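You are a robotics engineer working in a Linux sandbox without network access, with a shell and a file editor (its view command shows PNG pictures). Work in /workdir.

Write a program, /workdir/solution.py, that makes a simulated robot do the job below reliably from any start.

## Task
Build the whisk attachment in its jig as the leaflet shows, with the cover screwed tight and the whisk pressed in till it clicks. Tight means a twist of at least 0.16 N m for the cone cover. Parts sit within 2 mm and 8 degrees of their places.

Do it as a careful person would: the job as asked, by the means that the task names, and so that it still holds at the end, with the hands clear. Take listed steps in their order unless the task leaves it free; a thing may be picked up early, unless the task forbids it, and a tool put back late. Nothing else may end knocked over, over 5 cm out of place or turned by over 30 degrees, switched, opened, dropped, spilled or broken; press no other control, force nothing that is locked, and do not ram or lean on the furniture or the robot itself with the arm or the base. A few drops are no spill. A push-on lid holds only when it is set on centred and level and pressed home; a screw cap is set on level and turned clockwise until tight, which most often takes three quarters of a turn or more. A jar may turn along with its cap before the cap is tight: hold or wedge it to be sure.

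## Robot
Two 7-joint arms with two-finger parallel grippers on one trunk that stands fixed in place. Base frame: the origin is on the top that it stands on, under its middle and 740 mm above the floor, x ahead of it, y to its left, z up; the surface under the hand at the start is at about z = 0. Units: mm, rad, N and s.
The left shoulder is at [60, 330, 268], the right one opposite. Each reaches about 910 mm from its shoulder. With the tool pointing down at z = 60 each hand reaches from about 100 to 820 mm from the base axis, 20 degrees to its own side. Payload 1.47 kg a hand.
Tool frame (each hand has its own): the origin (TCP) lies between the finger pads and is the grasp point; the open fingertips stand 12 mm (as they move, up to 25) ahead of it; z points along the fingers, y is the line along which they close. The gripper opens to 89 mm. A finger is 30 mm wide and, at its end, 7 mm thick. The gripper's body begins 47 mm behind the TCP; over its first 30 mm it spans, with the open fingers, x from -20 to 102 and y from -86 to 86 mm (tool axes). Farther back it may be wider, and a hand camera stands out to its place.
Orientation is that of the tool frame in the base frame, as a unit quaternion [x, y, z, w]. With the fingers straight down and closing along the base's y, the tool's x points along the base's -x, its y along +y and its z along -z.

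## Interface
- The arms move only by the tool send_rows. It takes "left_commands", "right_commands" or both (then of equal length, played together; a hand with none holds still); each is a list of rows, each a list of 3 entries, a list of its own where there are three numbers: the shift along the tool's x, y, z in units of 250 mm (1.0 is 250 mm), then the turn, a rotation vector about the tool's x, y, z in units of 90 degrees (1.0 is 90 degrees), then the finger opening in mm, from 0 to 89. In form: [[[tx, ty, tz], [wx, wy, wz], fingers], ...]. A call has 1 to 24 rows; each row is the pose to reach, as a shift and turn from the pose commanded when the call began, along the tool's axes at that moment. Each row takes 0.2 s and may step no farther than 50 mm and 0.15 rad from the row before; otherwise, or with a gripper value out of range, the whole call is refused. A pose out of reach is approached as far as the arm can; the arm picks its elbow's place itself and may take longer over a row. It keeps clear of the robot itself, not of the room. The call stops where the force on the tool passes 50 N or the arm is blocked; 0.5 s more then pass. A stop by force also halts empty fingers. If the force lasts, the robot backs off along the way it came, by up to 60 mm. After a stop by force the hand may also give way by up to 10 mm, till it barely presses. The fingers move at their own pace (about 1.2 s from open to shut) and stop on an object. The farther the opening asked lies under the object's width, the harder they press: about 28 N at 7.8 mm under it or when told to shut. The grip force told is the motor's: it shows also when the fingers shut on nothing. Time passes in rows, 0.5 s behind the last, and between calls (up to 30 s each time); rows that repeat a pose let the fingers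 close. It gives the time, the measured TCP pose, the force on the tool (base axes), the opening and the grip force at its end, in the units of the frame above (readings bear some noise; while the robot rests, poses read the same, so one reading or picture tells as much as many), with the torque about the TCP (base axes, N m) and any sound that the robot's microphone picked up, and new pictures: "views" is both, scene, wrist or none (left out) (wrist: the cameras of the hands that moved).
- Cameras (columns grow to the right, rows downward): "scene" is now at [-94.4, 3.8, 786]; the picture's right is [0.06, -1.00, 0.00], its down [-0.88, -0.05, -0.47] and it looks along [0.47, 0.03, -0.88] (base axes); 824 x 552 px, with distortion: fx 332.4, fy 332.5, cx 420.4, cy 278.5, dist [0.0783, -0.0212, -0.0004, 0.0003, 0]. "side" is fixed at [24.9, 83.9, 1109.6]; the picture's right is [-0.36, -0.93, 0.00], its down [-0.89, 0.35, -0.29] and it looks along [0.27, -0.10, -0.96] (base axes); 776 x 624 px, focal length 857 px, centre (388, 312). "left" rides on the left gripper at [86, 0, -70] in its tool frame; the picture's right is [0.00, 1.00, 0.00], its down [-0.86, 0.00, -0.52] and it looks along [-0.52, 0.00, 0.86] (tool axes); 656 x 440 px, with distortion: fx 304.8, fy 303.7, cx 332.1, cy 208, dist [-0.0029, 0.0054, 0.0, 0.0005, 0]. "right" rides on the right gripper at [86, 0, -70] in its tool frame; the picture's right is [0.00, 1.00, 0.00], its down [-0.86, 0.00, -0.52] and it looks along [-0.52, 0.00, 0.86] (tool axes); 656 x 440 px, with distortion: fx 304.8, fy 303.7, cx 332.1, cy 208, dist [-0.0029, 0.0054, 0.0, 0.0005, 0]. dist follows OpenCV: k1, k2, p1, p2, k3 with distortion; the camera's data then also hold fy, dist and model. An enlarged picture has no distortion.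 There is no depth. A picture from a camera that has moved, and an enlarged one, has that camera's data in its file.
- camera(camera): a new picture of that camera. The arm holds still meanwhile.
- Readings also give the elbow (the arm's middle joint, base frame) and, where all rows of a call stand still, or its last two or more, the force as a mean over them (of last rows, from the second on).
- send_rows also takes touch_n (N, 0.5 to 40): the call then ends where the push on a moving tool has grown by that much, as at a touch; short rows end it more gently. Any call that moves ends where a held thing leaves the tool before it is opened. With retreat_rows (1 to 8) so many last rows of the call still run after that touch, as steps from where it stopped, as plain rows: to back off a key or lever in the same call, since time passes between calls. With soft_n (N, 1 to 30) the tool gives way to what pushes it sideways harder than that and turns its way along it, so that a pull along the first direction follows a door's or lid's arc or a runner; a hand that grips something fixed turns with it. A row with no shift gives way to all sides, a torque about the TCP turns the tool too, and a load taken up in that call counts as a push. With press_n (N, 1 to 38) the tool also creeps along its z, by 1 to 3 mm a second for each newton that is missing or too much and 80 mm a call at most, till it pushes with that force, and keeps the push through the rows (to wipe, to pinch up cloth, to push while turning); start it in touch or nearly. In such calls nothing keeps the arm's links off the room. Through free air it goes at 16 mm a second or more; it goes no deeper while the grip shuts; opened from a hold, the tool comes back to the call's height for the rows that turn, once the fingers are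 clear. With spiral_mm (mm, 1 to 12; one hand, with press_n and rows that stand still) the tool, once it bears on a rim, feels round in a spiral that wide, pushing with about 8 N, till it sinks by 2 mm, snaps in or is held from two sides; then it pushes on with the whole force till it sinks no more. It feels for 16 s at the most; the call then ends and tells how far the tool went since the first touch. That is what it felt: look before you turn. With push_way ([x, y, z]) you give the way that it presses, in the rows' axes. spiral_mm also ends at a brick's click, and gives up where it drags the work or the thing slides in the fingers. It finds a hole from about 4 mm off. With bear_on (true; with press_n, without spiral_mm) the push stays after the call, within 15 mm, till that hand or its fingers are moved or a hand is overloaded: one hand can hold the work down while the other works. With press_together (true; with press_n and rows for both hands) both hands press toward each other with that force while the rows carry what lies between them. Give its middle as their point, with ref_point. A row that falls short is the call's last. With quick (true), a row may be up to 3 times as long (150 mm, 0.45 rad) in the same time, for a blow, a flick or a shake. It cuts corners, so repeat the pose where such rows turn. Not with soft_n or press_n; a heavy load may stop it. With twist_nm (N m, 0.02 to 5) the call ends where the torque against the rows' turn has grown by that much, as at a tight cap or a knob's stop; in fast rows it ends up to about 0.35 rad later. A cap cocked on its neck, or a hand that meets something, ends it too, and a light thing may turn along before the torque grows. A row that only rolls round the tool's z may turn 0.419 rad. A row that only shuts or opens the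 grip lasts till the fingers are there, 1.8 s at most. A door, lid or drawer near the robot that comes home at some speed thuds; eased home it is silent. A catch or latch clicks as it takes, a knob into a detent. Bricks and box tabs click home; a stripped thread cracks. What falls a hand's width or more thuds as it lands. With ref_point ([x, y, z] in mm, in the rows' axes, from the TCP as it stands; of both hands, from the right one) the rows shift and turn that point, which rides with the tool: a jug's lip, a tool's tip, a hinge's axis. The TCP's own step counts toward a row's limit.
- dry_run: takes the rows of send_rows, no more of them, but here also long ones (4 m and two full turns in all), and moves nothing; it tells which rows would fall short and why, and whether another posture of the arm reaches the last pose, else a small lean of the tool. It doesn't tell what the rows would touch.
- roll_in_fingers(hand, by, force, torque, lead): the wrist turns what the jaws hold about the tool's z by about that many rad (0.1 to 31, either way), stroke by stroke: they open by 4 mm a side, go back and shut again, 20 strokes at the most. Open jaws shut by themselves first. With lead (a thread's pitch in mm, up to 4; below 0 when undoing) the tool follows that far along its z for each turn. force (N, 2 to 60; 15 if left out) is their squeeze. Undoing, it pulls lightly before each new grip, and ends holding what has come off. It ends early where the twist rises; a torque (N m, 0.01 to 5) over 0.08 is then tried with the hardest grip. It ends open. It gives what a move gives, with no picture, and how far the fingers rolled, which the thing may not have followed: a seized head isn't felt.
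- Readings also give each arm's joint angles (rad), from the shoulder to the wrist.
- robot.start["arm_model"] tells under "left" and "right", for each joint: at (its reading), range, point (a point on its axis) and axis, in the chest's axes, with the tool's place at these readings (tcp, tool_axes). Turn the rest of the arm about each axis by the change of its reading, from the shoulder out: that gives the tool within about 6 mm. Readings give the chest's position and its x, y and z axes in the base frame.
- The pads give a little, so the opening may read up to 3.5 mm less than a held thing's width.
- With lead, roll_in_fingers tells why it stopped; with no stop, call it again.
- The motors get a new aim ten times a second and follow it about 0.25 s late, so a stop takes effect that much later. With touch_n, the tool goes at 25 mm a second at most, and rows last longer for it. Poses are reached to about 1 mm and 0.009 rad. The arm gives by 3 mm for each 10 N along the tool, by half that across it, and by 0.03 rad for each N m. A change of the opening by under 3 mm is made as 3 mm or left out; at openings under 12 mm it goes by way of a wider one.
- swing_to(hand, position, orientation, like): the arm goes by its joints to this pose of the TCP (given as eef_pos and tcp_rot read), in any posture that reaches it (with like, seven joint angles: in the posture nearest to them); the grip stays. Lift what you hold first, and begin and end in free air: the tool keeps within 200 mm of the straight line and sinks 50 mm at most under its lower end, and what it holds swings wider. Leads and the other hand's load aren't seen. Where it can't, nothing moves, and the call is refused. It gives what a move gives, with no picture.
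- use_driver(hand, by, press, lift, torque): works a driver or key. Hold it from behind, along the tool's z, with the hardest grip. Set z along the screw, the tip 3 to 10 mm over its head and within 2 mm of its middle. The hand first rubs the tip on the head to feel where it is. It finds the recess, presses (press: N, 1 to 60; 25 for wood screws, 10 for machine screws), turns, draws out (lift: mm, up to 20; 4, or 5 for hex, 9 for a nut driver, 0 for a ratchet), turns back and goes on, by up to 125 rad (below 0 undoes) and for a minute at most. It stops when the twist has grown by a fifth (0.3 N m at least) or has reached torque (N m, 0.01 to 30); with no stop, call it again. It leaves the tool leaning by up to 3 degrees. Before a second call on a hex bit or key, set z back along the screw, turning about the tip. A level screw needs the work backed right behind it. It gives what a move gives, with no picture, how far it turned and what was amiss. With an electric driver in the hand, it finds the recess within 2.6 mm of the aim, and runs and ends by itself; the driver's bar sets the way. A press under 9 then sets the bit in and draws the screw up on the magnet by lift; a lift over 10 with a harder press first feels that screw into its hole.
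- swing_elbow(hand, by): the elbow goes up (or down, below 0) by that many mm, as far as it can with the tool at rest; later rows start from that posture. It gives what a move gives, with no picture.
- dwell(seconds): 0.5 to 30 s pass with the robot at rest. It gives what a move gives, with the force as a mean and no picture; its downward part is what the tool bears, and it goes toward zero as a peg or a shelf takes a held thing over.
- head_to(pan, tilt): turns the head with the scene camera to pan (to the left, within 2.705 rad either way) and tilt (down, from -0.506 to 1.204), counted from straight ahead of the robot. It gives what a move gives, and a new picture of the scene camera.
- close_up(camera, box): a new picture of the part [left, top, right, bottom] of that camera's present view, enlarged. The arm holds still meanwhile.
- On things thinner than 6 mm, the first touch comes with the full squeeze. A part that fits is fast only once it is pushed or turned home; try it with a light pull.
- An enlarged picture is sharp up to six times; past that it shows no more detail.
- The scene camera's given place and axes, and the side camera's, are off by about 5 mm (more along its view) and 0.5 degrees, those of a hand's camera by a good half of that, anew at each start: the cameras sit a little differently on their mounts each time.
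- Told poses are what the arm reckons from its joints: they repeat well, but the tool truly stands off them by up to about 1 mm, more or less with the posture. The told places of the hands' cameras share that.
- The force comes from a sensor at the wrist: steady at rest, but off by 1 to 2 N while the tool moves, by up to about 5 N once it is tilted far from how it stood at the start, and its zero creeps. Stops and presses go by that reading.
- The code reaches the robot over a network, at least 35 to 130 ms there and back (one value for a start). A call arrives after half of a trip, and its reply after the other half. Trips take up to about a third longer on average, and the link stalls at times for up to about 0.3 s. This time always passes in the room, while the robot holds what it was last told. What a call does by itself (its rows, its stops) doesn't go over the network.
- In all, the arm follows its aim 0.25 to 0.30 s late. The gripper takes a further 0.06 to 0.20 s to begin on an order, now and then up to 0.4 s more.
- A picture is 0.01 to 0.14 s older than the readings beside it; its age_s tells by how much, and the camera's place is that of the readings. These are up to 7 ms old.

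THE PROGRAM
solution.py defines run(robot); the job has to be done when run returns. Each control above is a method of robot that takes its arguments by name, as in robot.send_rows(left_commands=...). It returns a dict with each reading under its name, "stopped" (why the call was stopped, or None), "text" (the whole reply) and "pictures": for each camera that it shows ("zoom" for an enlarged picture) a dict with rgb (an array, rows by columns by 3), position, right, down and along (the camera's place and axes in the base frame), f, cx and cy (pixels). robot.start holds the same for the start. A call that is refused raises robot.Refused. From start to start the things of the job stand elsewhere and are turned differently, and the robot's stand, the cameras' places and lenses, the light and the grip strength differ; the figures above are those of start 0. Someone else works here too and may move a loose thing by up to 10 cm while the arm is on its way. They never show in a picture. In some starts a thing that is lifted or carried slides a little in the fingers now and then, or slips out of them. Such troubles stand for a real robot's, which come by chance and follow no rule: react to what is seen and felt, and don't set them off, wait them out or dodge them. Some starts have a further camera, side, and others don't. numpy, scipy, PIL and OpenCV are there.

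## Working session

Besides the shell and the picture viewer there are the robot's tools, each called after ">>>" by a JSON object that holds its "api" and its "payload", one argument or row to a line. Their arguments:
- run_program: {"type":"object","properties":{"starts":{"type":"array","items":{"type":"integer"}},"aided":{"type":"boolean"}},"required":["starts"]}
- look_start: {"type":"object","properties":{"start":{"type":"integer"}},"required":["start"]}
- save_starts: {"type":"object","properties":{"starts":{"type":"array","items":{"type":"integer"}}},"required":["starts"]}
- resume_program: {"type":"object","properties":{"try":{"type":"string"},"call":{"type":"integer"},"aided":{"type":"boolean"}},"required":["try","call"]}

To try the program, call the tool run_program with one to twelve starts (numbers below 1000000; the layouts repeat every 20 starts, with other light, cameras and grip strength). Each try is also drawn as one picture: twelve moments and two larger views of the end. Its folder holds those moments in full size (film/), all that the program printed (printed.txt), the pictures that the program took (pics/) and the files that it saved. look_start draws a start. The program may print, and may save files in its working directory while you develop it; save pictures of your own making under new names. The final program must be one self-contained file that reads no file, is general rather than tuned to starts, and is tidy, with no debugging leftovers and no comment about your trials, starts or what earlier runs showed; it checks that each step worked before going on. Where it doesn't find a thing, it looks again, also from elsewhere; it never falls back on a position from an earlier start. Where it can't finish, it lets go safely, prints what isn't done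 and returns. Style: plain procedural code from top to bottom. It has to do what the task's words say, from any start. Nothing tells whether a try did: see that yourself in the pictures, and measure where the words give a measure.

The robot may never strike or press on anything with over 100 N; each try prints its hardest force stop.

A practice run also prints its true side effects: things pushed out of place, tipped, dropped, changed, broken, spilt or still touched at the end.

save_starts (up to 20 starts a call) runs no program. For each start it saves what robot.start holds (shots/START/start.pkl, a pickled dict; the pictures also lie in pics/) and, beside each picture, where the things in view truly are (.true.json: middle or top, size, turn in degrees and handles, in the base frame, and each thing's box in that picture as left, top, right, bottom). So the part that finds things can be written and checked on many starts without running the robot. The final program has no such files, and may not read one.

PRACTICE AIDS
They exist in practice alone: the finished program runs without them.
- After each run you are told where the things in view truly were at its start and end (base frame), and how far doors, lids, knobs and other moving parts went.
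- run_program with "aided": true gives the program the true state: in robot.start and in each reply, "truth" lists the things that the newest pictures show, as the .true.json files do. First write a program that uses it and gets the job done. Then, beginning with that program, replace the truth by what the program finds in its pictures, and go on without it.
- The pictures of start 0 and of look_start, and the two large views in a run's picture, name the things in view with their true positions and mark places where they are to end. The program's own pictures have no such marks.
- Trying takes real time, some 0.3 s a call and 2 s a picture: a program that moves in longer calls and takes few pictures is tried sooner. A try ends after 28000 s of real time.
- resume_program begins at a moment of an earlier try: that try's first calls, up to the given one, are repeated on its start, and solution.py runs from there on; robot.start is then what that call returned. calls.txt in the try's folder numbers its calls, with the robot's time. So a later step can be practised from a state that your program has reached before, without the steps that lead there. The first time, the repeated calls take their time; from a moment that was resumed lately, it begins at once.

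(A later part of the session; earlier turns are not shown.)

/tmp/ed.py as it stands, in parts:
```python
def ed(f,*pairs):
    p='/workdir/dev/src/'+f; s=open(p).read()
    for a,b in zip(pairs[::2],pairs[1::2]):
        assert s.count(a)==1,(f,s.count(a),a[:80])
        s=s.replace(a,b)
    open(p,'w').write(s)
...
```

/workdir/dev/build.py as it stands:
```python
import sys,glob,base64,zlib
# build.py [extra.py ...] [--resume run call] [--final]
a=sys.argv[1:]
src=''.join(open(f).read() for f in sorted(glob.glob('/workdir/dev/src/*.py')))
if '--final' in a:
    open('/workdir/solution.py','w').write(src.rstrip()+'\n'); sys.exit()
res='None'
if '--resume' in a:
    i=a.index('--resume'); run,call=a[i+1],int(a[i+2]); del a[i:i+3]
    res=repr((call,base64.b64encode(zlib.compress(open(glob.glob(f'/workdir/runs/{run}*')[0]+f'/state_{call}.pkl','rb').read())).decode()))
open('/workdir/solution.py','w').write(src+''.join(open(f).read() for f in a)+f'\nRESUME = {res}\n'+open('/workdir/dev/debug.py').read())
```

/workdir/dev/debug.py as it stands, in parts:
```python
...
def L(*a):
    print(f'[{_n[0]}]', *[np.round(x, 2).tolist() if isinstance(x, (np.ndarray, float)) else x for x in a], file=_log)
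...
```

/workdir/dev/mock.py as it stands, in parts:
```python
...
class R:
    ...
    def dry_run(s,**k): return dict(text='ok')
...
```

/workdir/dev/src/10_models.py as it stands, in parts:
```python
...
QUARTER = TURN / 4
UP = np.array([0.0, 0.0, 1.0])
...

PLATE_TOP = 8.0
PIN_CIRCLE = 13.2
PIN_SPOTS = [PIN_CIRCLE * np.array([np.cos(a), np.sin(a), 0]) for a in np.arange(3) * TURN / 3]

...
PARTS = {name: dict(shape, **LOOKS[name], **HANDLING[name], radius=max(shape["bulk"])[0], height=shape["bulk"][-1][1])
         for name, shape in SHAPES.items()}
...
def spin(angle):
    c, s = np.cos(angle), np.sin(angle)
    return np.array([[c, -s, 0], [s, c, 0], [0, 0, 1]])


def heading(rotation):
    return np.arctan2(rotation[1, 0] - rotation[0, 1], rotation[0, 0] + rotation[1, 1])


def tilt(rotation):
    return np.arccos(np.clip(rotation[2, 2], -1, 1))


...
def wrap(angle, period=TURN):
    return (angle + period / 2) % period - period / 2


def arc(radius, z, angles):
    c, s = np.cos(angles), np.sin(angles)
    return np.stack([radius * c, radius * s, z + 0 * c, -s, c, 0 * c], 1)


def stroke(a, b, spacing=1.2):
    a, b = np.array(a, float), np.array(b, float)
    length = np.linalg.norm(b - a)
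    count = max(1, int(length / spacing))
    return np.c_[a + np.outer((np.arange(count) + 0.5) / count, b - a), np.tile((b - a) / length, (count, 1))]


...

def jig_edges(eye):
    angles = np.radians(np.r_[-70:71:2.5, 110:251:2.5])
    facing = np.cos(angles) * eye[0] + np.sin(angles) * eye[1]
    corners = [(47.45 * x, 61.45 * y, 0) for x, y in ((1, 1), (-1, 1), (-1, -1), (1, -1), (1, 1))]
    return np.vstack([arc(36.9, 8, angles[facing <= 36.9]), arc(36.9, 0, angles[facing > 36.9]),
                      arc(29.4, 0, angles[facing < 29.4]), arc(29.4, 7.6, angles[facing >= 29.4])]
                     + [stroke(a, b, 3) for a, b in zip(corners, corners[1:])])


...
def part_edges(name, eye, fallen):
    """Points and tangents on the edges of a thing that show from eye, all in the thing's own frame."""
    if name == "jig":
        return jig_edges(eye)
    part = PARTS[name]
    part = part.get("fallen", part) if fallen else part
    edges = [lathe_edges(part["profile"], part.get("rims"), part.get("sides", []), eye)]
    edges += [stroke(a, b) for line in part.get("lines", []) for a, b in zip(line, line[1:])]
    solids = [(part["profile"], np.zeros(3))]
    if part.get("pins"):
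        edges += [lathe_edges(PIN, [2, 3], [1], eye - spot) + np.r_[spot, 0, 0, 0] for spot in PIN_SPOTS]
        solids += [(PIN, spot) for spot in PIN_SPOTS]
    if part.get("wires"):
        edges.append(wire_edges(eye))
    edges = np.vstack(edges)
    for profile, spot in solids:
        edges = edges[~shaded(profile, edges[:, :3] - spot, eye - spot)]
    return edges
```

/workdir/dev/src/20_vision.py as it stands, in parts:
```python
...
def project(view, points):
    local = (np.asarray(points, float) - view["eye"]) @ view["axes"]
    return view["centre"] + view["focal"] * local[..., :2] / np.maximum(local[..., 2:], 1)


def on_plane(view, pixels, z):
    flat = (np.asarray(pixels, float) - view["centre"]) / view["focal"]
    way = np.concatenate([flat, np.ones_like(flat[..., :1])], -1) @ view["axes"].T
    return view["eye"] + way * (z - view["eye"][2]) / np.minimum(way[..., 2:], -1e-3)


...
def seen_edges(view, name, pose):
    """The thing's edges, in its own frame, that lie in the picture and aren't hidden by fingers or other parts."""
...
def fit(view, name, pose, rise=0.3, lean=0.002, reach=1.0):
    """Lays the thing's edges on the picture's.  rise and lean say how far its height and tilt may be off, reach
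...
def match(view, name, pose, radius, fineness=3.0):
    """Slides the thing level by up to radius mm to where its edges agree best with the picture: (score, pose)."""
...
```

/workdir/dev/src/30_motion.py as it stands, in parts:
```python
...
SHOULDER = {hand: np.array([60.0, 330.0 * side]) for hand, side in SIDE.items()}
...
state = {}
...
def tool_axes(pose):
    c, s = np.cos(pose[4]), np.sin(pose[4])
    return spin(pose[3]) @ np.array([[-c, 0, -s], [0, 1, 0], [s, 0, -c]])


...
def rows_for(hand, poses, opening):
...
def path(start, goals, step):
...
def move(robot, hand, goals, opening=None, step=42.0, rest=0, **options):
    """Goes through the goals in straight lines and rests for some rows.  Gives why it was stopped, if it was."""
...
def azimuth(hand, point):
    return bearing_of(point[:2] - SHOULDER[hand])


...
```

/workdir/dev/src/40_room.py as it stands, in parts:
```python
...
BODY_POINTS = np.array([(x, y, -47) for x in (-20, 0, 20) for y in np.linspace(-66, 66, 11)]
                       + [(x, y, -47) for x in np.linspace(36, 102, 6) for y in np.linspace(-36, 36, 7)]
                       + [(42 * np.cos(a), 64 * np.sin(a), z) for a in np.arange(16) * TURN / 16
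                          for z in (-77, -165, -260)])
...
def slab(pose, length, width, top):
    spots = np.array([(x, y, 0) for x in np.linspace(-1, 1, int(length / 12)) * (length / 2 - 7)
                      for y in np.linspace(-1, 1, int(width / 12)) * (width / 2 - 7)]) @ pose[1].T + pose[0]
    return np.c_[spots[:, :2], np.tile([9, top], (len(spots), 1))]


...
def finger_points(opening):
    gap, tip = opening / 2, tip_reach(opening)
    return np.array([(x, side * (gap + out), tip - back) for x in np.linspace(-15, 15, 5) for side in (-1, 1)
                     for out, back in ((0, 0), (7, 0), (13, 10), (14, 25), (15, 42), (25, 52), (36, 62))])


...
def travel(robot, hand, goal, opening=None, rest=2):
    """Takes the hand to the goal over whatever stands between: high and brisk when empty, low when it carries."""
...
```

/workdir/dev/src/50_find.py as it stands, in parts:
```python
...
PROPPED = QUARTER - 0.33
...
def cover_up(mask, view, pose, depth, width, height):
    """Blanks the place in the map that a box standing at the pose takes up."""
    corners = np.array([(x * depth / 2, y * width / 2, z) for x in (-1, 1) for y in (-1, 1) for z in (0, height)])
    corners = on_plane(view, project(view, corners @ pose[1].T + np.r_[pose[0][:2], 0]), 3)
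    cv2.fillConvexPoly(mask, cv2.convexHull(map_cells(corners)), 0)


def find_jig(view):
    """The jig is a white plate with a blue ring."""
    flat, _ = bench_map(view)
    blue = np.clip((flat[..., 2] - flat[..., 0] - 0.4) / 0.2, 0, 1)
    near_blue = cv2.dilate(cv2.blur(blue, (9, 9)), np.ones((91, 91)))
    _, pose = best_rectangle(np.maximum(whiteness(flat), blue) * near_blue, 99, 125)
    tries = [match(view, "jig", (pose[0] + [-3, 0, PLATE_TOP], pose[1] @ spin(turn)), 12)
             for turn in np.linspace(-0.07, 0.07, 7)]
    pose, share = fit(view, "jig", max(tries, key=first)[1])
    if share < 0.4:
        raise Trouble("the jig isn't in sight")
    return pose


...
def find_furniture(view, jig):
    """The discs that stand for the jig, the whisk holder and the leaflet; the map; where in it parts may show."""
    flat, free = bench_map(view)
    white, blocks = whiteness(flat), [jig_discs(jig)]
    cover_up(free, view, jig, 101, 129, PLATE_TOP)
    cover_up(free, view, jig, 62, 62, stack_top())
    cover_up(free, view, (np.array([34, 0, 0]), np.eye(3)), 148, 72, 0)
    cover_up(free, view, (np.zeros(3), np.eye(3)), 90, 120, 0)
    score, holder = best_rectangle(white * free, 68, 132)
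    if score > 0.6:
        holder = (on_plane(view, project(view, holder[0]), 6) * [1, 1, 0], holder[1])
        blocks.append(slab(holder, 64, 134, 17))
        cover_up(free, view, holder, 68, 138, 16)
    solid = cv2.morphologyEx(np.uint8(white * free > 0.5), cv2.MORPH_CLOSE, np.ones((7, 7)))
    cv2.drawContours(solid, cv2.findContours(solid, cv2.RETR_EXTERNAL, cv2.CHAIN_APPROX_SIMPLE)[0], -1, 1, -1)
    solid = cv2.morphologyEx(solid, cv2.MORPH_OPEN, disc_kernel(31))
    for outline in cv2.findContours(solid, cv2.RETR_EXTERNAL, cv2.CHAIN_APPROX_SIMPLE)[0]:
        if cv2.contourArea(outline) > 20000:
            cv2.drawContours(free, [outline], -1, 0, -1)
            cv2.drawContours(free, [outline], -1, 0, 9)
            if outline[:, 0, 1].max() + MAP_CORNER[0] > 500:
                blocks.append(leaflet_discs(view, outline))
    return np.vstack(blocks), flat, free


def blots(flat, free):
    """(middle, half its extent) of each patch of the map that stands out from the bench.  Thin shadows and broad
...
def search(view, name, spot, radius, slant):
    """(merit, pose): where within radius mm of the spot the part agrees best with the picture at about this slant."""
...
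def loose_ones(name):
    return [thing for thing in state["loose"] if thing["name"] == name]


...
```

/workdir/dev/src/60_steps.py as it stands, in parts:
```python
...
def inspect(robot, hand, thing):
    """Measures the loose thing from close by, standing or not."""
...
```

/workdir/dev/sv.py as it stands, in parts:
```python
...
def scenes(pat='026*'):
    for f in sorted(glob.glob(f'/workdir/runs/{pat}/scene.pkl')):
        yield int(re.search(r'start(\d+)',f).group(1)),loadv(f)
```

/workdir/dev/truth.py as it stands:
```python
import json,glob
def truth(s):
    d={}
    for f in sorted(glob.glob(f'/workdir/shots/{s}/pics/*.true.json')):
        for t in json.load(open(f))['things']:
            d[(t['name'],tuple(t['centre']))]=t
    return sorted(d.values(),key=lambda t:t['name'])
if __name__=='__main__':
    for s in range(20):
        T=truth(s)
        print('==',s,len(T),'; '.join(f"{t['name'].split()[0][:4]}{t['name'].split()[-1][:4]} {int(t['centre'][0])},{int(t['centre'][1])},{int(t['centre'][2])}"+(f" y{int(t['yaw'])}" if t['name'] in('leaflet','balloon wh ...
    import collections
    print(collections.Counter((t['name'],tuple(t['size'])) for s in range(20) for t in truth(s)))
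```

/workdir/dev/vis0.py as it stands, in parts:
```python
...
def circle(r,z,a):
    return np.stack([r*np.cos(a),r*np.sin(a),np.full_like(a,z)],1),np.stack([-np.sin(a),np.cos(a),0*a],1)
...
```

```bash
cd /workdir; cat dev/sv.py; python - <<'E'
import sys; sys.path.insert(0,'dev')
from truth import truth
for s in (8,14,17):
    print(s,[(t['name'],[round(x) for x in t['centre']]) for t in truth(s)])
E
ls runs/026* runs/029* -d
```

```text
import pickle,glob,re,sys,time,os
sys.path.insert(0,'/workdir/dev'); from truth import truth
exec(''.join(open(f).read() for f in sorted(glob.glob('/workdir/dev/src/*.py'))))
NAMES = {'gearbox cup': 'cup', 'wide bush': 'bush', 'sun pinion': 'sun pinion', 'planet carrier': 'carrier', 'planet gear': 'planet', 'ring gear': 'ring gear', 'output spindle': 'spindle', 'spacer': 'spacer', 'spindle bearing': 'bearing', 'cone cover': 'cover', 'splash seal': 'seal', 'balloon whisk': 'whisk'}
def loadv(f):
    v=pickle.load(open(f,'rb')); v.pop('fields',None); v['image']=cv2.GaussianBlur(16*np.sqrt(v['rgb'].astype(np.float32)+4),(0,0),1.0); return v
def scenes(pat='026*'):
    for f in sorted(glob.glob(f'/workdir/runs/{pat}/scene.pkl')):
        yield int(re.search(r'start(\d+)',f).group(1)),loadv(f)
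8 [('balloon whisk', [490, -271, 16]), ('cone cover', [448, 335, 26]), ('gearbox cup', [119, 112, 12]), ('leaflet', [625, 123, 133]), ('output spindle', [359, -157, 20]), ('planet gear', [365, -53, 5]), ('planet gear', [425, -59, 5]), ('planet gear', [235, -5, 5]), ('ring gear', [219, 231, 9]), ('spacer', [448, -256, 4]), ('spindle bearing', [302, -108, 4]), ('splash seal', [237, 168, 4]), ('sun pinion', [468, 93, 15]), ('whisk holder', [450, -150, 8]), ('wide bush', [255, 61, 4])]
14 [('balloon whisk', [389, -48, 15]), ('cone cover', [368, 287, 26]), ('gearbox cup', [176, 250, 12]), ('leaflet', [527, 32, 133]), ('output spindle', [243, 118, 20]), ('planet carrier', [81, 36, 11]), ('planet gear', [389, 21, 5]), ('planet gear', [159, -194, 5]), ('planet gear', [196, -138, 5]), ('ring gear', [244, 337, 9]), ('spacer', [134, 51, 4]), ('spindle bearing', [100, -183, 4]), ('splash seal', [352, 104, 4]), ('sun pinion', [128, -9, 15]), ('whisk holder', [350, -200, 8]), ('wide bush', [181, 58, 4])]
17 [('balloon whisk', [364, -8, 23]), ('cone cover', [257, 185, 26]), ('gearbox cup', [117, 220, 12]), ('leaflet', [524, -30, 133]), ('output spindle', [205, -368, 20]), ('planet carrier', [148, -116, 11]), ('planet gear', [296, -166, 5]), ('planet gear', [188, -311, 5]), ('planet gear', [223, -185, 5]), ('ring gear', [367, 117, 9]), ('spacer', [267, 84, 4]), ('spindle bearing', [367, -7, 4]), ('splash seal', [362, 273, 4]), ('sun pinion', [114, -167, 15]), ('whisk holder', [350, -250, 8]), ('wide bush', [68, -115, 4])]
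runs/026_start23
runs/026_start24
runs/026_start27
runs/026_start28
runs/026_start29
runs/026_start32
runs/026_start33
runs/026_start36
runs/029_start21
runs/029_start22
runs/029_start26
runs/029_start30
runs/029_start31
runs/029_start34
runs/029_start35
runs/029_start38
runs/029_start39
runs/029_start40
runs/029_start45
runs/029_start57
```

```bash
cd /workdir; export OMP_NUM_THREADS=1; cat > tmp/a.py <<'E'
import sys; sys.path.insert(0,'/workdir/dev'); from sv import *
S,v=[x for x in scenes('029_start34')][0]
state.clear(); state.update({'fitted':[],'loose':[],'looked in vain':[]}); state['jig']=find_jig(v); state['furniture'],flat,free=find_furniture(v,state['jig'])
for sl in [QUARTER,PROPPED]+PARTS['carrier']['slants']:
    m,p=search(v,'carrier',np.array([81,36,0.]),12,sl); print(sl,m,p[0],np.degrees(tilt(p[1])))
m,p=search(v,'carrier',np.array([81,36,0.]),12,QUARTER)
u=project(v,p[0]).astype(int); print(u)
im=v['rgb'][:,:,::-1].copy()
e=seen_edges(v,'carrier',p)
c=im[max(u[1]-120,0):u[1]+120,u[0]-160:u[0]+160]; c=cv2.resize(c,None,fx=3,fy=3); c2=c.copy()
for a,b in project(v,e[:,:3]@p[1].T+p[0]): cv2.circle(c2,(int((a-u[0]+160)*3),int((b-max(u[1]-120,0))*3)),1,(0,255,0),-1)
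cv2.imwrite('tmp/m.jpg',np.hstack([c,c2]))
print([(s.round(),round(h)) for s,h in blots(flat,free) if s[0]<150])
E
python tmp/a.py
```

```text
1.5707963267948966 0.16620462756831705 [ 8.94676102e+01  3.17084633e+01 -2.40345134e-02] 0.019303354067893182
1.2407963267948965 0.19833567962862947 [88.72170628 33.4954541   5.9629045 ] 18.917801055208535
-1.5707963267948966 0.4882488106805757 [86.05283691 30.70668313 22.46213376] 179.98222950004393
0 0.6458744682352692 [74.62358622 47.43585877 18.54030353] 91.11227967989822
-0.3 0.5045231925100296 [90.73681657 47.53294652 18.94053864] 94.5483425637914
[1044  859]
[(array([142.,  46.,   3.]), 12), (array([139., -12.,   3.]), 13), (array([ 106., -188.,    3.]), 14), (array([89., 34.,  3.]), 21), (array([  30., -316.,    3.]), 48), (array([  38., -554.,    3.]), 45), (array([  96., -599.,    3.]), 39), (array([ 39., 554.,   3.]), 51), (array([109., 605.,   3.]), 47), (array([ 19., 327.,   3.]), 10), (array([ 31., 269.,   3.]), 18)]
```

View /workdir/tmp/m.jpg

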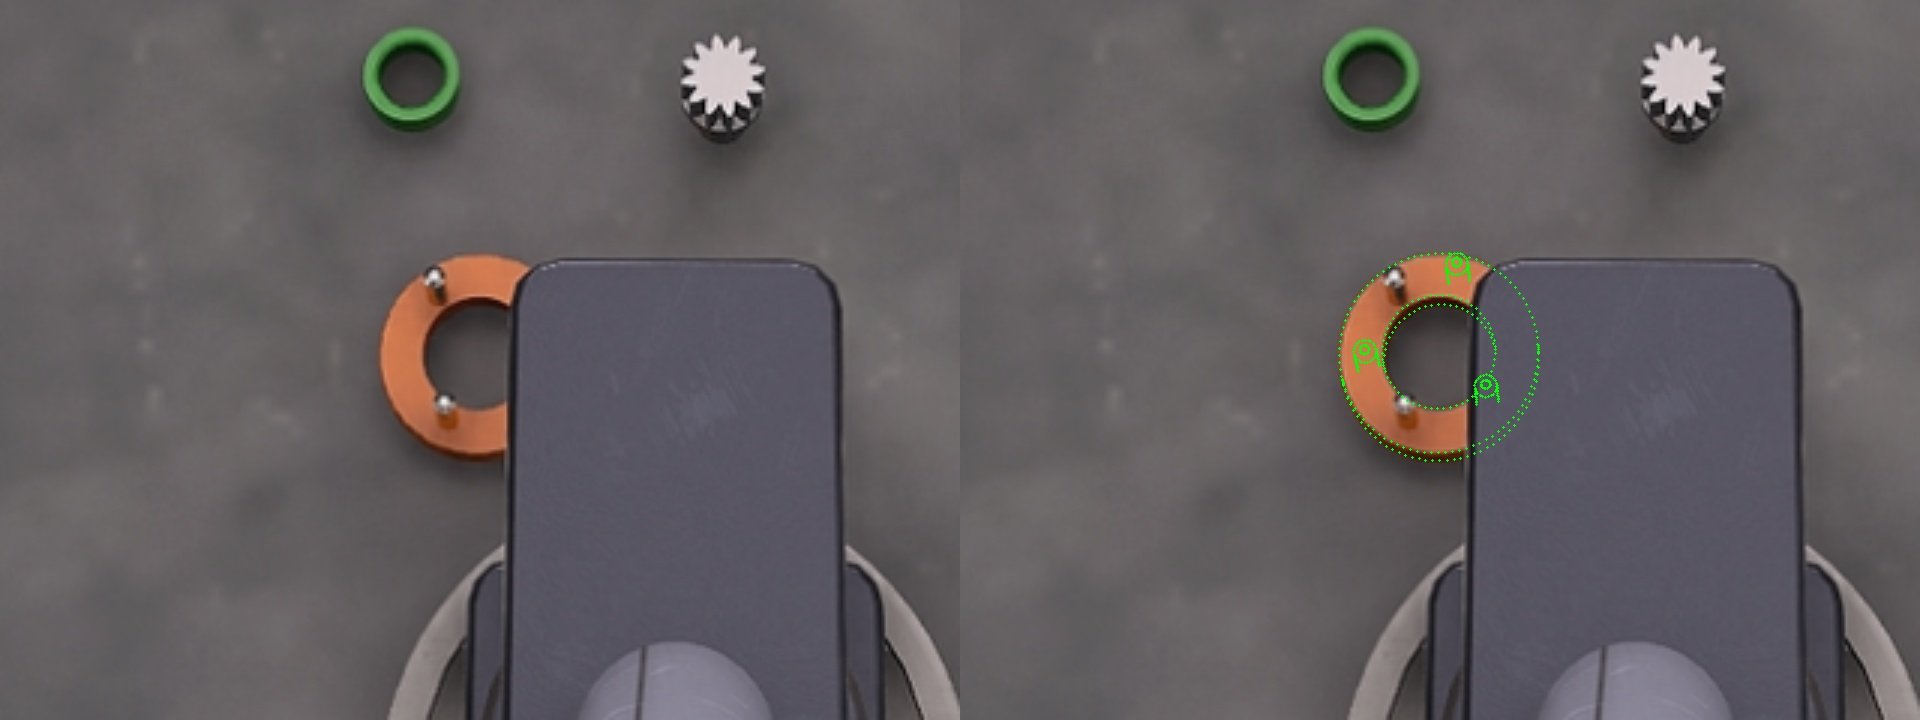

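```bash
cd /workdir; ls -d runs/03[5-9]*; cat runs/038*/log.txt | cut -c1-330 | head -60; cat dev/kin.py | head -60
```

```text
runs/035_start156
runs/036_start128
runs/037_start147
runs/038_start147
[68] goal [86.66, -234.32, 76.01, 1.3, 1.2] elbow [293.0, -299.9, 451.1]
[69]   srch 1 sun pinion 80.6 -252.1 -0.0 y6.5 t0.0 s 1.22
[70] send r 130.3 86.6 -234.9 126.0 y74.5 l68.8 F -0.4 -0.2 0.0 T 0.04 q 2.9 -0.9 -1.7 2.6 -0.4 1.8 -2.5 g 0.1 w 28.9  
[70] elbow [292.1, -326.1, 454.0]
[71] swin r 134.0 86.2 -234.6 125.8 y74.3 l68.8 F -0.1 -0.2 0.2 T 0.0 q 0.4 0.1 0.9 2.6 -0.1 1.7 -3.1 g 0.0 w 28.9  
[71] elbow [111.0, -266.0, 554.0]
[72] send r 135.0 87.1 -234.2 87.1 y74.7 l69.0 F -0.1 0.0 0.0 T 0.02 q 0.4 0.3 0.9 2.6 -0.2 1.6 -2.9 g 0.0 w 28.9  right hand out of reach, approached as far as the arm can: row 2 (row 2: the arm would meet the robot's body; short by 11.0 mm and 0.0 rad)
[72] elbow [163.1, -242.9, 533.1]
[72] [85.69, -234.02, 41.2, 1.3, 1.2] 0
[73] dry right : row 1, 2, 3, 4, 5 (row 1: the arm would meet the robot's body; short by 9.0 mm and 0.0 rad; NP; it does with the tool turned 
[73] [88.15, -234.9, 41.2, 1.16, 1.2] 0
[74] dry right : row 1, 2, 3, 4, 5 (row 1: the arm would meet the robot's body; short by 9.0 mm and 0.035 rad; NP; it does with the tool turne
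[74] [89.91, -235.78, 41.2, 1.05, 1.2] 0
[75] dry right : row 1, 2, 3, 4, 5 (row 1: the arm would meet the robot's body; short by 9.0 mm and 0.052 rad; NP; it does with the tool turne
[75] [84.12, -239.65, 45.18, 1.3, 0.95] 0
[76] dry right : row 1, 2, 3, 4, 5 (row 1: the arm would meet the robot's body; short by 8.0 mm and 0.052 rad; NP)
[76] [85.82, -240.25, 45.18, 1.16, 0.95] 0
[77] dry right : row 1, 2, 3, 4, 5 (row 1: the arm would meet the robot's body; short by 9.0 mm and 0.052 rad; NP)
[77] [87.03, -240.85, 45.18, 1.05, 0.95] 0
[78] dry right : row 1, 2, 3, 4, 5 (row 1: the arm would meet the robot's body; short by 9.0 mm and 0.07 rad; NP)
[78] [86.72, -230.32, 37.05, 1.3, 1.4] 0
[79] dry right : row 1, 2, 3, 4, 5, 6 (row 1: the arm would meet the robot's body; short by 8.0 mm and 0.035 rad; another posture of the arm reaches the last pose)
[79] [89.69, -231.37, 37.05, 1.16, 1.4] 0
[80] dry right : row 1, 2, 3, 4, 5, 6 (row 1: the arm would meet the robot's body; short by 8.0 mm and 0.035 rad; another posture of the arm reaches the last pose)
[80] [91.81, -232.43, 37.05, 1.05, 1.4] 0
[81] dry right : row 1, 2, 3, 4, 5, 6 (row 1: the arm would meet the robot's body; short by 8.0 mm and 0.052 rad; NP; it does with the tool tu
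[81] [85.69, -234.02, 41.2, 1.3, 1.2] 0
[82] send r 136.2 86.9 -234.4 87.0 y74.7 l68.9 F -0.1 -0.1 0.1 T 0.02 q 0.4 0.3 0.9 2.6 -0.2 1.6 -2.9 g 0.1 w 28.9 touch=4 right hand out of reach, approached as far as the arm can: row 1 (row 1: the arm would meet the robot's body; short by 5.0 mm and 0.0 rad)
[82] elbow [163.1, -243.0, 534.0]
[83] send r 137.8 86.9 -234.4 86.9 y74.7 l68.9 F -0.3 0.0 -0.2 T 0.05 q 0.4 0.3 0.9 2.6 -0.2 1.6 -2.9 g 22.5 w 0.0  
[84] send r 139.0 86.9 -234.4 86.9 y74.7 l68.9 F -0.3 0.1 -0.1 T 0.04 q 0.4 0.3 0.9 2.6 -0.2 1.6 -2.9 g 0.1 w 4.0  
[85] send r 139.8 86.9 -234.8 94.9 y74.7 l68.8 F -0.1 0.1 -0.3 T 0.02 q 0.4 0.3 0.9 2.6 -0.1 1.6 -3.0 g 0.1 w 4.0  
[86] send r 140.8 86.9 -234.9 94.9 y74.7 l68.9 F 0.0 0.3 -0.3 T 0.02 q 0.4 0.3 0.9 2.6 -0.1 1.6 -3.0 g 0.0 w 8.1  
[86] CRASH Traceback (most recent call last):
  File "solution.py", line 2011, in run
    globals().get('resumed', work)(r)
    ~~~~~~~~~~~~~~~~~~~~~~~~~~~~~~^^^
  File "solution.py", line 1909, in resumed
    grip(robot, hand, 'sun pinion', thing["pose"], 20, 15)
    ~~~~^^^^^^^^^^^^^^^^^^^^^^^^^^^^^^^^^^^^^^^^^^^^^^^^^^
  File "solution.py", line 1362, in grip
    raise Trouble(f"the fingers didn't shut on the {name}")
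<run_path>.Trouble: the fingers didn't shut on the sun pinion

import pickle,numpy as np
from scipy.spatial.transform import Rotation as Ro
from scipy.optimize import least_squares
M=pickle.load(open('/workdir/shots/0/start.pkl','rb'))['arm_model']
def fk(q,h='right'):
    m=M[h]; R=np.eye(3); t=np.zeros(3); pts=[]
    for k in range(7):
        p=np.array(m['point'][k]); pts.append(R@p+t+[0,0,268])
        r=Ro.from_rotvec(np.array(m['axis'][k])*(q[k]-m['at'][k])).as_matrix()
        t=t+R@(p-r@p); R=R@r
    return R@m['tcp']+t+[0,0,268],R@np.array(m['tool_axes']).T,pts
def ik(pos,A,q1,q0,h='right'):
    def f(q):
        p,R,_=fk(np.r_[q1,q],h); return np.r_[p-pos,100*Ro.from_matrix(R@A.T).as_rotvec()]
    r=least_squares(f,q0[1:]); return np.r_[q1,r.x],r.cost
```

```bash
cd /workdir; grep -n "dry" runs/038*/log.txt | cut -c1-20 >/dev/null; sed -i 's/r\[.text.\]\[:200\]/r["text"][:420]/' dev/debug.py; cat > dev/x12.py <<'E'

def resumed(robot):
    hand = 'right'; thing = loose_ones("sun pinion")[0]
    state[hand]["out of reach"] = []
    inspect(robot, hand, thing)
    base = SHOULDER['right']; az = azimuth('right', thing['pose'][0]); L('dist', np.linalg.norm(thing['pose'][0][:2] - base))
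    def probe(hand, yaw, lean, z, opening):
        at = lambda r, z=z: np.r_[base + r * spin(az)[:2, 0], z, yaw, lean]
        L('PROBE', hand, yaw, lean, z, opening)
        try: travel(robot, hand, at(140), opening)
        except Trouble as e: L('no', str(e)); return
        rs = 125 - 2.0 * np.arange(24)
        t = robot.dry_run(**{hand + '_commands': rows_for(hand, [at(r) for r in rs], opening)})['text']
        import re
        m = re.search(r'row (\d+)', t)
        if m and 'short' in t:
            r = rs[int(m.group(1)) - 1] + 2
            pts = finger_points(opening) @ tool_axes(at(r)).T + at(r)[:3]
            L('LIMIT', r, 'fingers', np.linalg.norm(pts[:, :2] - base, axis=1).min(), 'body', np.linalg.norm((BODY_POINTS @ tool_axes(at(r)).T + at(r)[:3])[:, :2] - base, axis=1).min())
        move(robot, hand, [at(150, 110)])
    move(robot, hand, [np.r_[base + 150 * spin(az)[:2, 0], 110, az, 1.2]])
    for lean, z in ((1.2, 41), (1.4, 37), (0.95, 45)):
        probe('right', az, lean, z, 22)
    probe('right', az, 1.4, 37, 29)
    for lean, z in ((-0.7, 42), (-0.5, 44)):
        probe('right', az - np.pi, lean, z, 22)
E
python dev/build.py dev/x12.py --resume 034_start147 68
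```

```text
(no output)
```

>>> {"api": "resume_program", "payload": {
  "try": "034_start147",
  "call": 68
}}

```text
start 147: the program ran to its end; ended at 171 s after 26 calls; force stops 0; side effects: none; picture: runs/039_start147/film.png
truly, at the start (base frame, mm): gearbox cup middle [144.0, 9.0, 12.0], turned -132.0 degrees; wide bush middle [345.0, 181.0, 4.0], turned 10.0 degrees; sun pinion middle [81.0, -252.0, 15.0], turned -54.0 degrees; planet carrier middle [352.0, 411.0, 11.0], turned 175.0 degrees; planet gear middle [223.0, -229.0, 5.0], turned 69.0 degrees; planet gear middle [264.0, -214.0, 5.0], turned -78.0 degrees; planet gear middle [416.0, -76.0, 5.0], turned -66.0 degrees; ring gear middle [407.0, 124.0, 9.0], turned -4.0 degrees; output spindle middle [214.0, 114.0, 20.0], turned 85.0 degrees; spacer middle [233.0, -161.0, 4.0], turned -36.0 degrees; spindle bearing middle [181.0, -277.0, 4.0], turned -35.0 degrees; cone cover middle [297.0, 278.0, 26.0], turned 100.0 degrees; splash seal middle [235.0, -25.0, 4.0], turned -90.0 degrees; balloon whisk middle [343.0, -307.0, 15.0], turned 20.0 degrees; whisk holder middle [400.0, -200.0, 8.0], turned -90.0 degrees; leaflet middle [574.0, 20.0, 133.0], turned -90.0 degrees
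truly, at the end (base frame, mm): gearbox cup middle [330.0, 0.0, 20.0], turned -90.0 degrees; wide bush middle [330.0, 0.0, 28.0], turned 10.0 degrees; sun pinion middle [81.0, -252.0, 15.0], turned -54.0 degrees; planet carrier middle [352.0, 411.0, 11.0], turned 175.0 degrees; planet gear middle [223.0, -229.0, 5.0], turned 69.0 degrees; planet gear middle [264.0, -214.0, 5.0], turned -78.0 degrees; planet gear middle [416.0, -76.0, 5.0], turned -66.0 degrees; ring gear middle [407.0, 124.0, 9.0], turned -4.0 degrees; output spindle middle [214.0, 114.0, 20.0], turned 85.0 degrees; spacer middle [233.0, -161.0, 4.0], turned -36.0 degrees; spindle bearing middle [181.0, -277.0, 4.0], turned -35.0 degrees; cone cover middle [297.0, 278.0, 26.0], turned 100.0 degrees; splash seal middle [235.0, -25.0, 4.0], turned -90.0 degrees; balloon whisk middle [343.0, -307.0, 15.0], turned 20.0 degrees; whisk holder middle [400.0, -200.0, 8.0], turned -90.0 degrees
```

```bash
cd /workdir; cat runs/039*/log.txt | cut -c1-520
```

```text
[69]   srch 1 sun pinion 80.6 -252.1 -0.0 y6.5 t0.0 s 1.22
[69] dist 80.59
[70] send r 130.1 98.8 -184.7 109.5 y75.3 l68.8 F -0.2 0.0 -0.3 T 0.05 q 3.1 -1.3 -1.8 2.3 -0.5 2.0 -2.2 g 0.0 w 28.9  
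[70] PROBE right 1.31 1.2 41 22
[71] send r 132.1 95.5 -195.4 41.0 y75.3 l69.0 F -0.4 -0.3 0.1 T 0.05 q 3.1 -1.5 -1.9 2.3 -0.7 2.0 -2.1 g 0.0 w 21.6  
[72] dry right : row 15, 16, 17, 18, 19, 20, 21, 22, 23, 24 (row 15: the arm would meet the robot's body; short by 4.0 mm and 0.0 rad; NP)
[72] LIMIT 99.0 fingers 70.97 body 105.85
[73] send r 133.1 98.1 -185.0 110.6 y75.1 l68.4 F 0.0 0.4 0.1 T 0.01 q 3.0 -1.4 -1.7 2.3 -0.6 2.1 -2.1 g 0.0 w 21.6  
[73] PROBE right 1.31 1.4 37 22
[74] send r 135.1 95.9 -196.2 38.5 y74.9 l79.1 F 0.6 -4.9 10.8 T -0.13 q 3.0 -1.8 -1.9 2.2 -0.7 2.3 -1.9 g 0.0 w 21.6  
[75] send r 136.3 96.1 -196.0 38.7 y75.0 l79.2 F 1.2 -10.1 18.7 T -0.22 q 3.0 -1.8 -1.9 2.2 -0.8 2.3 -1.9 g 0.2 w 21.6  
[76] dry right : row 17, 18, 19, 20, 21, 22, 23, 24 (row 17: the arm would meet the robot's body; short by 3.0 mm and 0.0 rad; NP)
[76] LIMIT 95.0 fingers 68.54 body 123.98
[77] send r 137.3 99.0 -179.5 105.8 y75.2 l82.0 F -0.2 -0.2 -0.1 T 0.02 q 3.1 -2.0 -1.7 2.1 -0.5 2.4 -1.6 g 0.0 w 21.6  
[77] PROBE right 1.31 0.95 45 22
[78] send r 139.7 96.1 -195.4 45.1 y75.3 l55.0 F -0.5 0.1 0.2 T 0.07 q 2.9 -1.7 -1.7 2.5 -0.9 2.1 -2.0 g 0.0 w 21.6  
[79] dry right : row 15, 16, 17, 18, 19, 20, 21, 22, 23, 24 (row 15: the arm would meet the robot's body; short by 5.0 mm and 0.0 rad; NP)
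[79] LIMIT 99.0 fingers 70.67 body 77.9
[80] send r 140.8 98.0 -185.1 110.8 y75.2 l54.3 F -0.1 0.0 0.2 T 0.01 q 2.9 -1.7 -1.5 2.4 -0.7 2.2 -1.9 g 0.0 w 21.6  
[80] PROBE right 1.31 1.4 37 29
[81] send r 143.2 95.8 -195.9 38.6 y75.1 l79.1 F 0.2 -4.7 11.6 T -0.08 q 3.0 -1.8 -1.9 2.2 -0.7 2.3 -1.9 g 0.0 w 28.9  
[82] send r 144.4 95.8 -195.8 38.7 y75.1 l79.2 F 0.9 -7.7 17.6 T -0.11 q 3.0 -1.8 -1.9 2.2 -0.8 2.3 -1.9 g 0.1 w 28.9  
[83] dry right : row 17, 18, 19, 20, 21, 22, 23, 24 (row 17: the arm would meet the robot's body; short by 4.0 mm and 0.0 rad; NP)
[83] LIMIT 95.0 fingers 69.42 body 123.98
[84] send r 145.4 99.7 -180.0 105.7 y75.3 l82.1 F -0.2 -0.3 0.4 T 0.02 q 3.1 -1.9 -1.7 2.1 -0.5 2.4 -1.6 g 0.0 w 28.9  
[84] PROBE right -1.83 -0.7 42 22
[85] send r 150.6 154.9 32.2 104.1 y8.1 l0.1 F 0.2 0.1 -0.2 T 0.0 q 3.0 -1.6 -1.3 2.4 -1.4 1.7 -1.0 g 0.0 w 21.6  
[86] send r 155.6 108.4 -146.8 105.0 y-105.0 l-40.0 F 0.4 -0.2 0.4 T -0.03 q 2.9 -1.3 -1.4 2.5 -0.8 1.9 1.0 g 0.1 w 21.6  
[87] send r 160.6 101.3 -170.9 105.3 y-105.0 l-40.0 F 0.0 0.3 0.0 T 0.01 q 2.8 -1.3 -1.4 2.6 -0.8 1.9 1.0 g 0.0 w 21.6  
[88] send r 165.6 96.5 -195.9 41.3 y-104.5 l-40.9 F -0.3 0.1 0.2 T 0.03 q 2.7 -1.4 -1.6 2.7 -1.0 1.8 1.0 g 0.0 w 21.6  
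[89] send r 166.5 95.6 -193.9 42.7 y-104.9 l-39.6 F 0.2 0.1 0.4 T -0.01 q 2.7 -1.4 -1.6 2.7 -1.0 1.8 1.0 g 0.0 w 21.6  
[90] dry right : row 16, 17, 18, 19, 20, 21, 22, 23, 24 (row 16: the arm would meet the robot's body; short by 4.0 mm and 0.0 rad; NP)
[90] LIMIT 97.0 fingers 70.18 body 111.98
[91] send r 167.6 98.5 -185.5 110.3 y-105.0 l-39.9 F -0.2 0.2 -0.3 T 0.02 q 2.7 -1.4 -1.4 2.6 -0.7 1.9 1.0 g 0.0 w 21.6  
[91] PROBE right -1.83 -0.5 44 22
[92] send r 169.6 96.1 -194.8 43.6 y-104.6 l-28.8 F 0.4 0.3 0.0 T -0.02 q 2.6 -1.4 -1.5 2.8 -1.1 1.8 0.9 g 0.1 w 21.6  
[93] dry right : row 18, 19, 20, 21, 22, 23, 24 (row 18: the arm would meet the robot's body; short by 4.0 mm and 0.0 rad; NP)
[93] LIMIT 93.0 fingers 68.66 body 93.06
[94] send r 170.6 98.0 -184.8 109.9 y-105.1 l-28.4 F 0.2 0.8 0.4 T 0.0 q 2.6 -1.4 -1.2 2.8 -0.8 1.9 1.0 g 0.0 w 21.6  
```

```bash
cd /workdir; export OMP_NUM_THREADS=1; cat > tmp/a.py <<'E'
import sys; sys.path.insert(0,'/workdir/dev'); from sv import *
ims=[]
for S,v in list(scenes('026*'))[:4]+list(scenes('029_start45'))+list(scenes('029_start57')):
    t=[t for t in truth(S%20) if t['name']=='whisk holder'][0]
    u=project(v,np.array(t['centre'])).astype(int)
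    im=cv2.copyMakeBorder(v['rgb'][:,:,::-1],200,200,200,200,0)[u[1]+200-110:u[1]+200+110,u[0]+200-150:u[0]+200+150]
    ims.append(cv2.resize(im,None,fx=2,fy=2))
cv2.imwrite('tmp/m.jpg',np.vstack([np.hstack(ims[:3]),np.hstack(ims[3:])]))
print(t)
E
python tmp/a.py
```

```text
{'name': 'whisk holder', 'centre': [350.0, -250.0, 8.0], 'size': [130.0, 60.0, 16.0], 'yaw': -90.0, 'tilt': 0, 'foot_top_z': [0.0, 16.0], 'box': [146, 472, 259, 546]}
```

View /workdir/tmp/m.jpg

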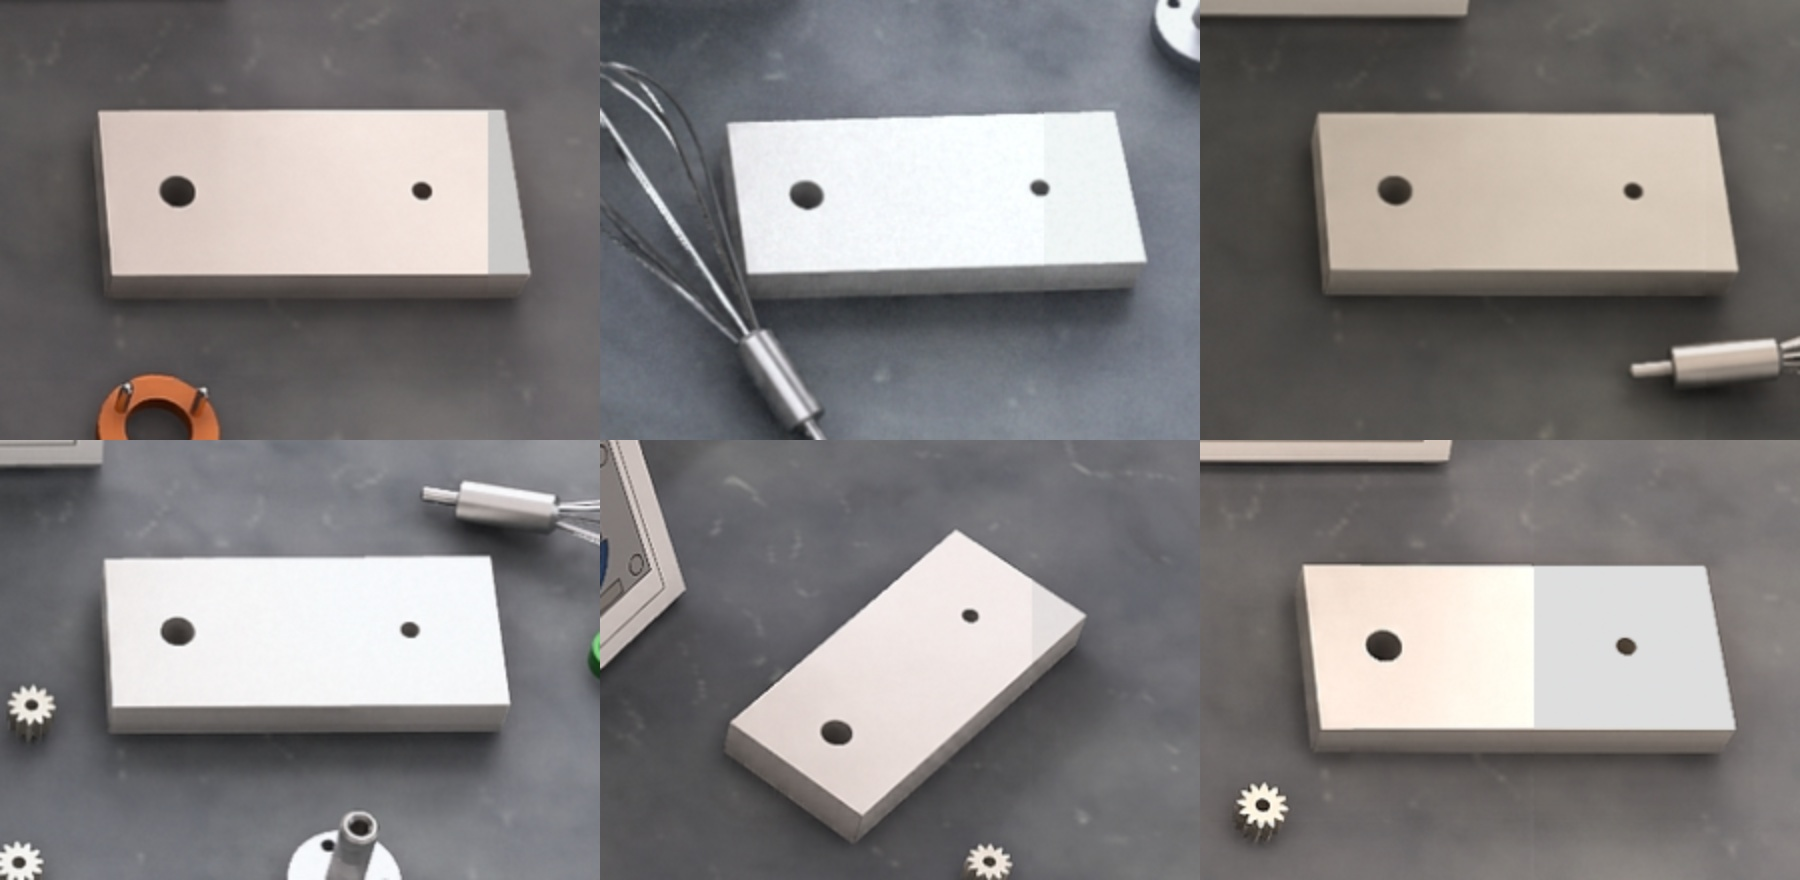

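```bash
cd /workdir; export OMP_NUM_THREADS=1; cp -r dev/src dev/src_bak5; cat dev/ed.py; cat > tmp/e.py <<'E'
import sys; sys.path.insert(0,'/workdir/dev'); from ed import *
ed('10_models.py', '''def jig_edges(eye):''', '''def rectangle(depth, width):
    corners = [(x * depth / 2, y * width / 2, 0) for x, y in ((1, 1), (-1, 1), (-1, -1), (1, -1), (1, 1))]
    return np.vstack([stroke(a, b, 3) for a, b in zip(corners, corners[1:])])


def jig_edges(eye):''',
'''    corners = [(47.45 * x, 61.45 * y, 0) for x, y in ((1, 1), (-1, 1), (-1, -1), (1, -1), (1, 1))]
''', '',
'''arc(29.4, 7.6, angles[facing >= 29.4])]
                     + [stroke(a, b, 3) for a, b in zip(corners, corners[1:])])''', '''arc(29.4, 7.6, angles[facing >= 29.4]),
                      rectangle(94.9, 122.9)])''',
'''    if name == "jig":
        return jig_edges(eye)
''', '''    if name not in PARTS:
        return jig_edges(eye) if name == "jig" else rectangle(60, 130)
''',
'''PLATE_TOP = 8.0
''', '''PLATE_TOP = 8.0
HOLDER_TOP = 16.0
''')
ed('50_find.py', '''def find_jig(view):''', '''def fit_top(view, name, pose, height):
    """Lays the top of the jig's plate or of the whisk holder on the picture, from its pose in the map."""
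    middle = on_plane(view, project(view, pose[0] + 3 * UP), height)
    tries = [match(view, name, (middle, pose[1] @ spin(turn)), 12) for turn in np.linspace(-0.07, 0.07, 7)]
    return fit(view, name, max(tries, key=first)[1])


def find_jig(view):''',
'''    tries = [match(view, "jig", (pose[0] + [-3, 0, PLATE_TOP], pose[1] @ spin(turn)), 12)
             for turn in np.linspace(-0.07, 0.07, 7)]
    pose, share = fit(view, "jig", max(tries, key=first)[1])
''', '''    pose, share = fit_top(view, "jig", pose, PLATE_TOP)
''',
'''        holder = (on_plane(view, project(view, holder[0]), 6) * [1, 1, 0], holder[1])
        blocks.append(slab(holder, 64, 134, 17))
        cover_up(free, view, holder, 68, 138, 16)
''', '''        holder, _ = fit_top(view, "holder", holder, HOLDER_TOP)
        blocks.append(slab(holder, 64, 134, HOLDER_TOP + 1))
        cover_up(free, view, holder, 66, 136, HOLDER_TOP)
''')
E
python tmp/e.py; cat > tmp/a.py <<'E'
import sys; sys.path.insert(0,'/workdir/dev'); from sv import *
_ft=fit_top
def fit_top(*a):
    r=_ft(*a); got[a[1]]=r; return r
for S,v in list(scenes('026*'))+list(scenes('029*')):
    got={}
    t=[t for t in truth(S%20) if t['name']=='whisk holder'][0]
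    state.clear(); state.update({'fitted':[],'loose':[],'looked in vain':[]}); state['jig']=find_jig(v); find_furniture(v,state['jig'])
    j=got['jig'][0]; h=got.get('holder')
    print(S, round(got['jig'][1],2), h and (round(h[1],2), ((h[0][0]-j[0])@j[1]).round(1), (h[0][0]-t['centre']).round(1), np.degrees(wrap(heading(h[0][1])-heading(j[1]),np.pi)).round(1)))
E
python tmp/a.py
```

```text
def ed(f,*pairs):
    p='/workdir/dev/src/'+f; s=open(p).read()
    for a,b in zip(pairs[::2],pairs[1::2]):
        assert s.count(a)==1,(f,s.count(a),a[:80])
        s=s.replace(a,b)
    open(p,'w').write(s)
def fn(f,name,new):
    import re
    p='/workdir/dev/src/'+f; s=open(p).read()
    m=re.search(r'^def '+name+r'\(.*?(?=^\n\n(?:def |# -|class |[A-Z_]+ =)|\Z)',s,re.S|re.M); assert m,name
    s=s[:m.start()]+new.strip('\n')+'\n'+s[m.end():] if new.strip() else s[:m.start()]+s[m.end()+2:]
    open(p,'w').write(s)Traceback (most recent call last):
  File "/workdir/tmp/a.py", line 9, in <module>
    j=got['jig'][0]; h=got.get('holder')
      ~~~^^^^^^^
KeyError: 'jig'
```

```bash
cd /workdir; export OMP_NUM_THREADS=1; sed -i 's/^for S,v in/import sv; sv.fit_top=fit_top\nfor S,v in/' tmp/a.py; python tmp/a.py
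```

```text
23 0.88 (np.float32(0.84), array([  73.4, -200.5,    7.7]), array([ 6.5, -1.7,  8.1]), np.float64(0.6))
24 0.97 (np.float32(0.86), array([  51.4, -224. ,    7.7]), array([  6.9, -10.2,   8.1]), np.float64(2.4))
27 0.8 (np.float32(0.84), array([  66.5, -204.1,    7.8]), array([ 6.5, -7.1,  8.1]), np.float64(-1.2))
28 0.91 (np.float32(0.84), array([  72.8, -201.9,    7.7]), array([ 7. , -0.5,  8.1]), np.float64(0.4))
29 0.82 (np.float32(0.84), array([  68.4, -202.4,    7.5]), array([ 4.9, -8.8,  8.1]), np.float64(-0.7))
32 1.0 (np.float32(1.0), array([  69.9, -199.7,    8.1]), array([-4.3, -0.8,  8. ]), np.float64(0.1))
33 0.76 (np.float32(0.75), array([  68.8, -195.4,    8.3]), array([-10.3,  14.3,   8. ]), np.float64(0.1))
36 0.83 (np.float32(0.84), array([  66.9, -203.9,    7.8]), array([7.3, 0.2, 8.1]), np.float64(-1.2))
21 1.0 (np.float32(1.0), array([  69.9, -199. ,    8. ]), array([2.8, 8. , 7.9]), np.float64(0.0))
22 0.95 (np.float32(0.98), array([  71.4, -201.3,    7.7]), array([ 8.3, -0.8,  8.1]), np.float64(0.2))
26 0.85 (np.float32(0.99), array([  68.7, -202.2,    7.7]), array([-2.8, -3.6,  8.1]), np.float64(-0.7))
30 0.87 (np.float32(1.0), array([  68.3, -202.3,    7.7]), array([12.8,  2.7,  8.1]), np.float64(-0.8))
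31 1.0 (np.float32(1.0), array([  70.6, -201. ,    7.7]), array([-2.5, -1.8,  8.1]), np.float64(-0.0))
34 1.0 (np.float32(1.0), array([  70.4, -200.5,    7.8]), array([ 8.4, -5.5,  8. ]), np.float64(-0.0))
35 1.0 (np.float32(1.0), array([  70.9, -200.9,    7.7]), array([-3.3,  2. ,  8. ]), np.float64(0.1))
38 0.99 (np.float32(0.84), array([  69.2, -198. ,    8.3]), array([0.4, 4.7, 7.9]), np.float64(-0.1))
39 0.87 (np.float32(0.95), array([  72.1, -200.9,    7.7]), array([ 3.3, -2.5,  8.1]), np.float64(0.3))
40 0.99 (np.float32(0.85), array([  69. , -198.7,    8.2]), array([ 8.2, 17. ,  8. ]), np.float64(-0.1))
45 1.0 (np.float32(0.86), array([  69.2, -198.5,    8.5]), array([-9.9, -0.7,  7.9]), np.float64(0.1))
57 0.97 (np.float32(1.0), array([  70.6, -199.9,    7.8]), array([ 1.1, -2.5,  8. ]), np.float64(0.1))
```

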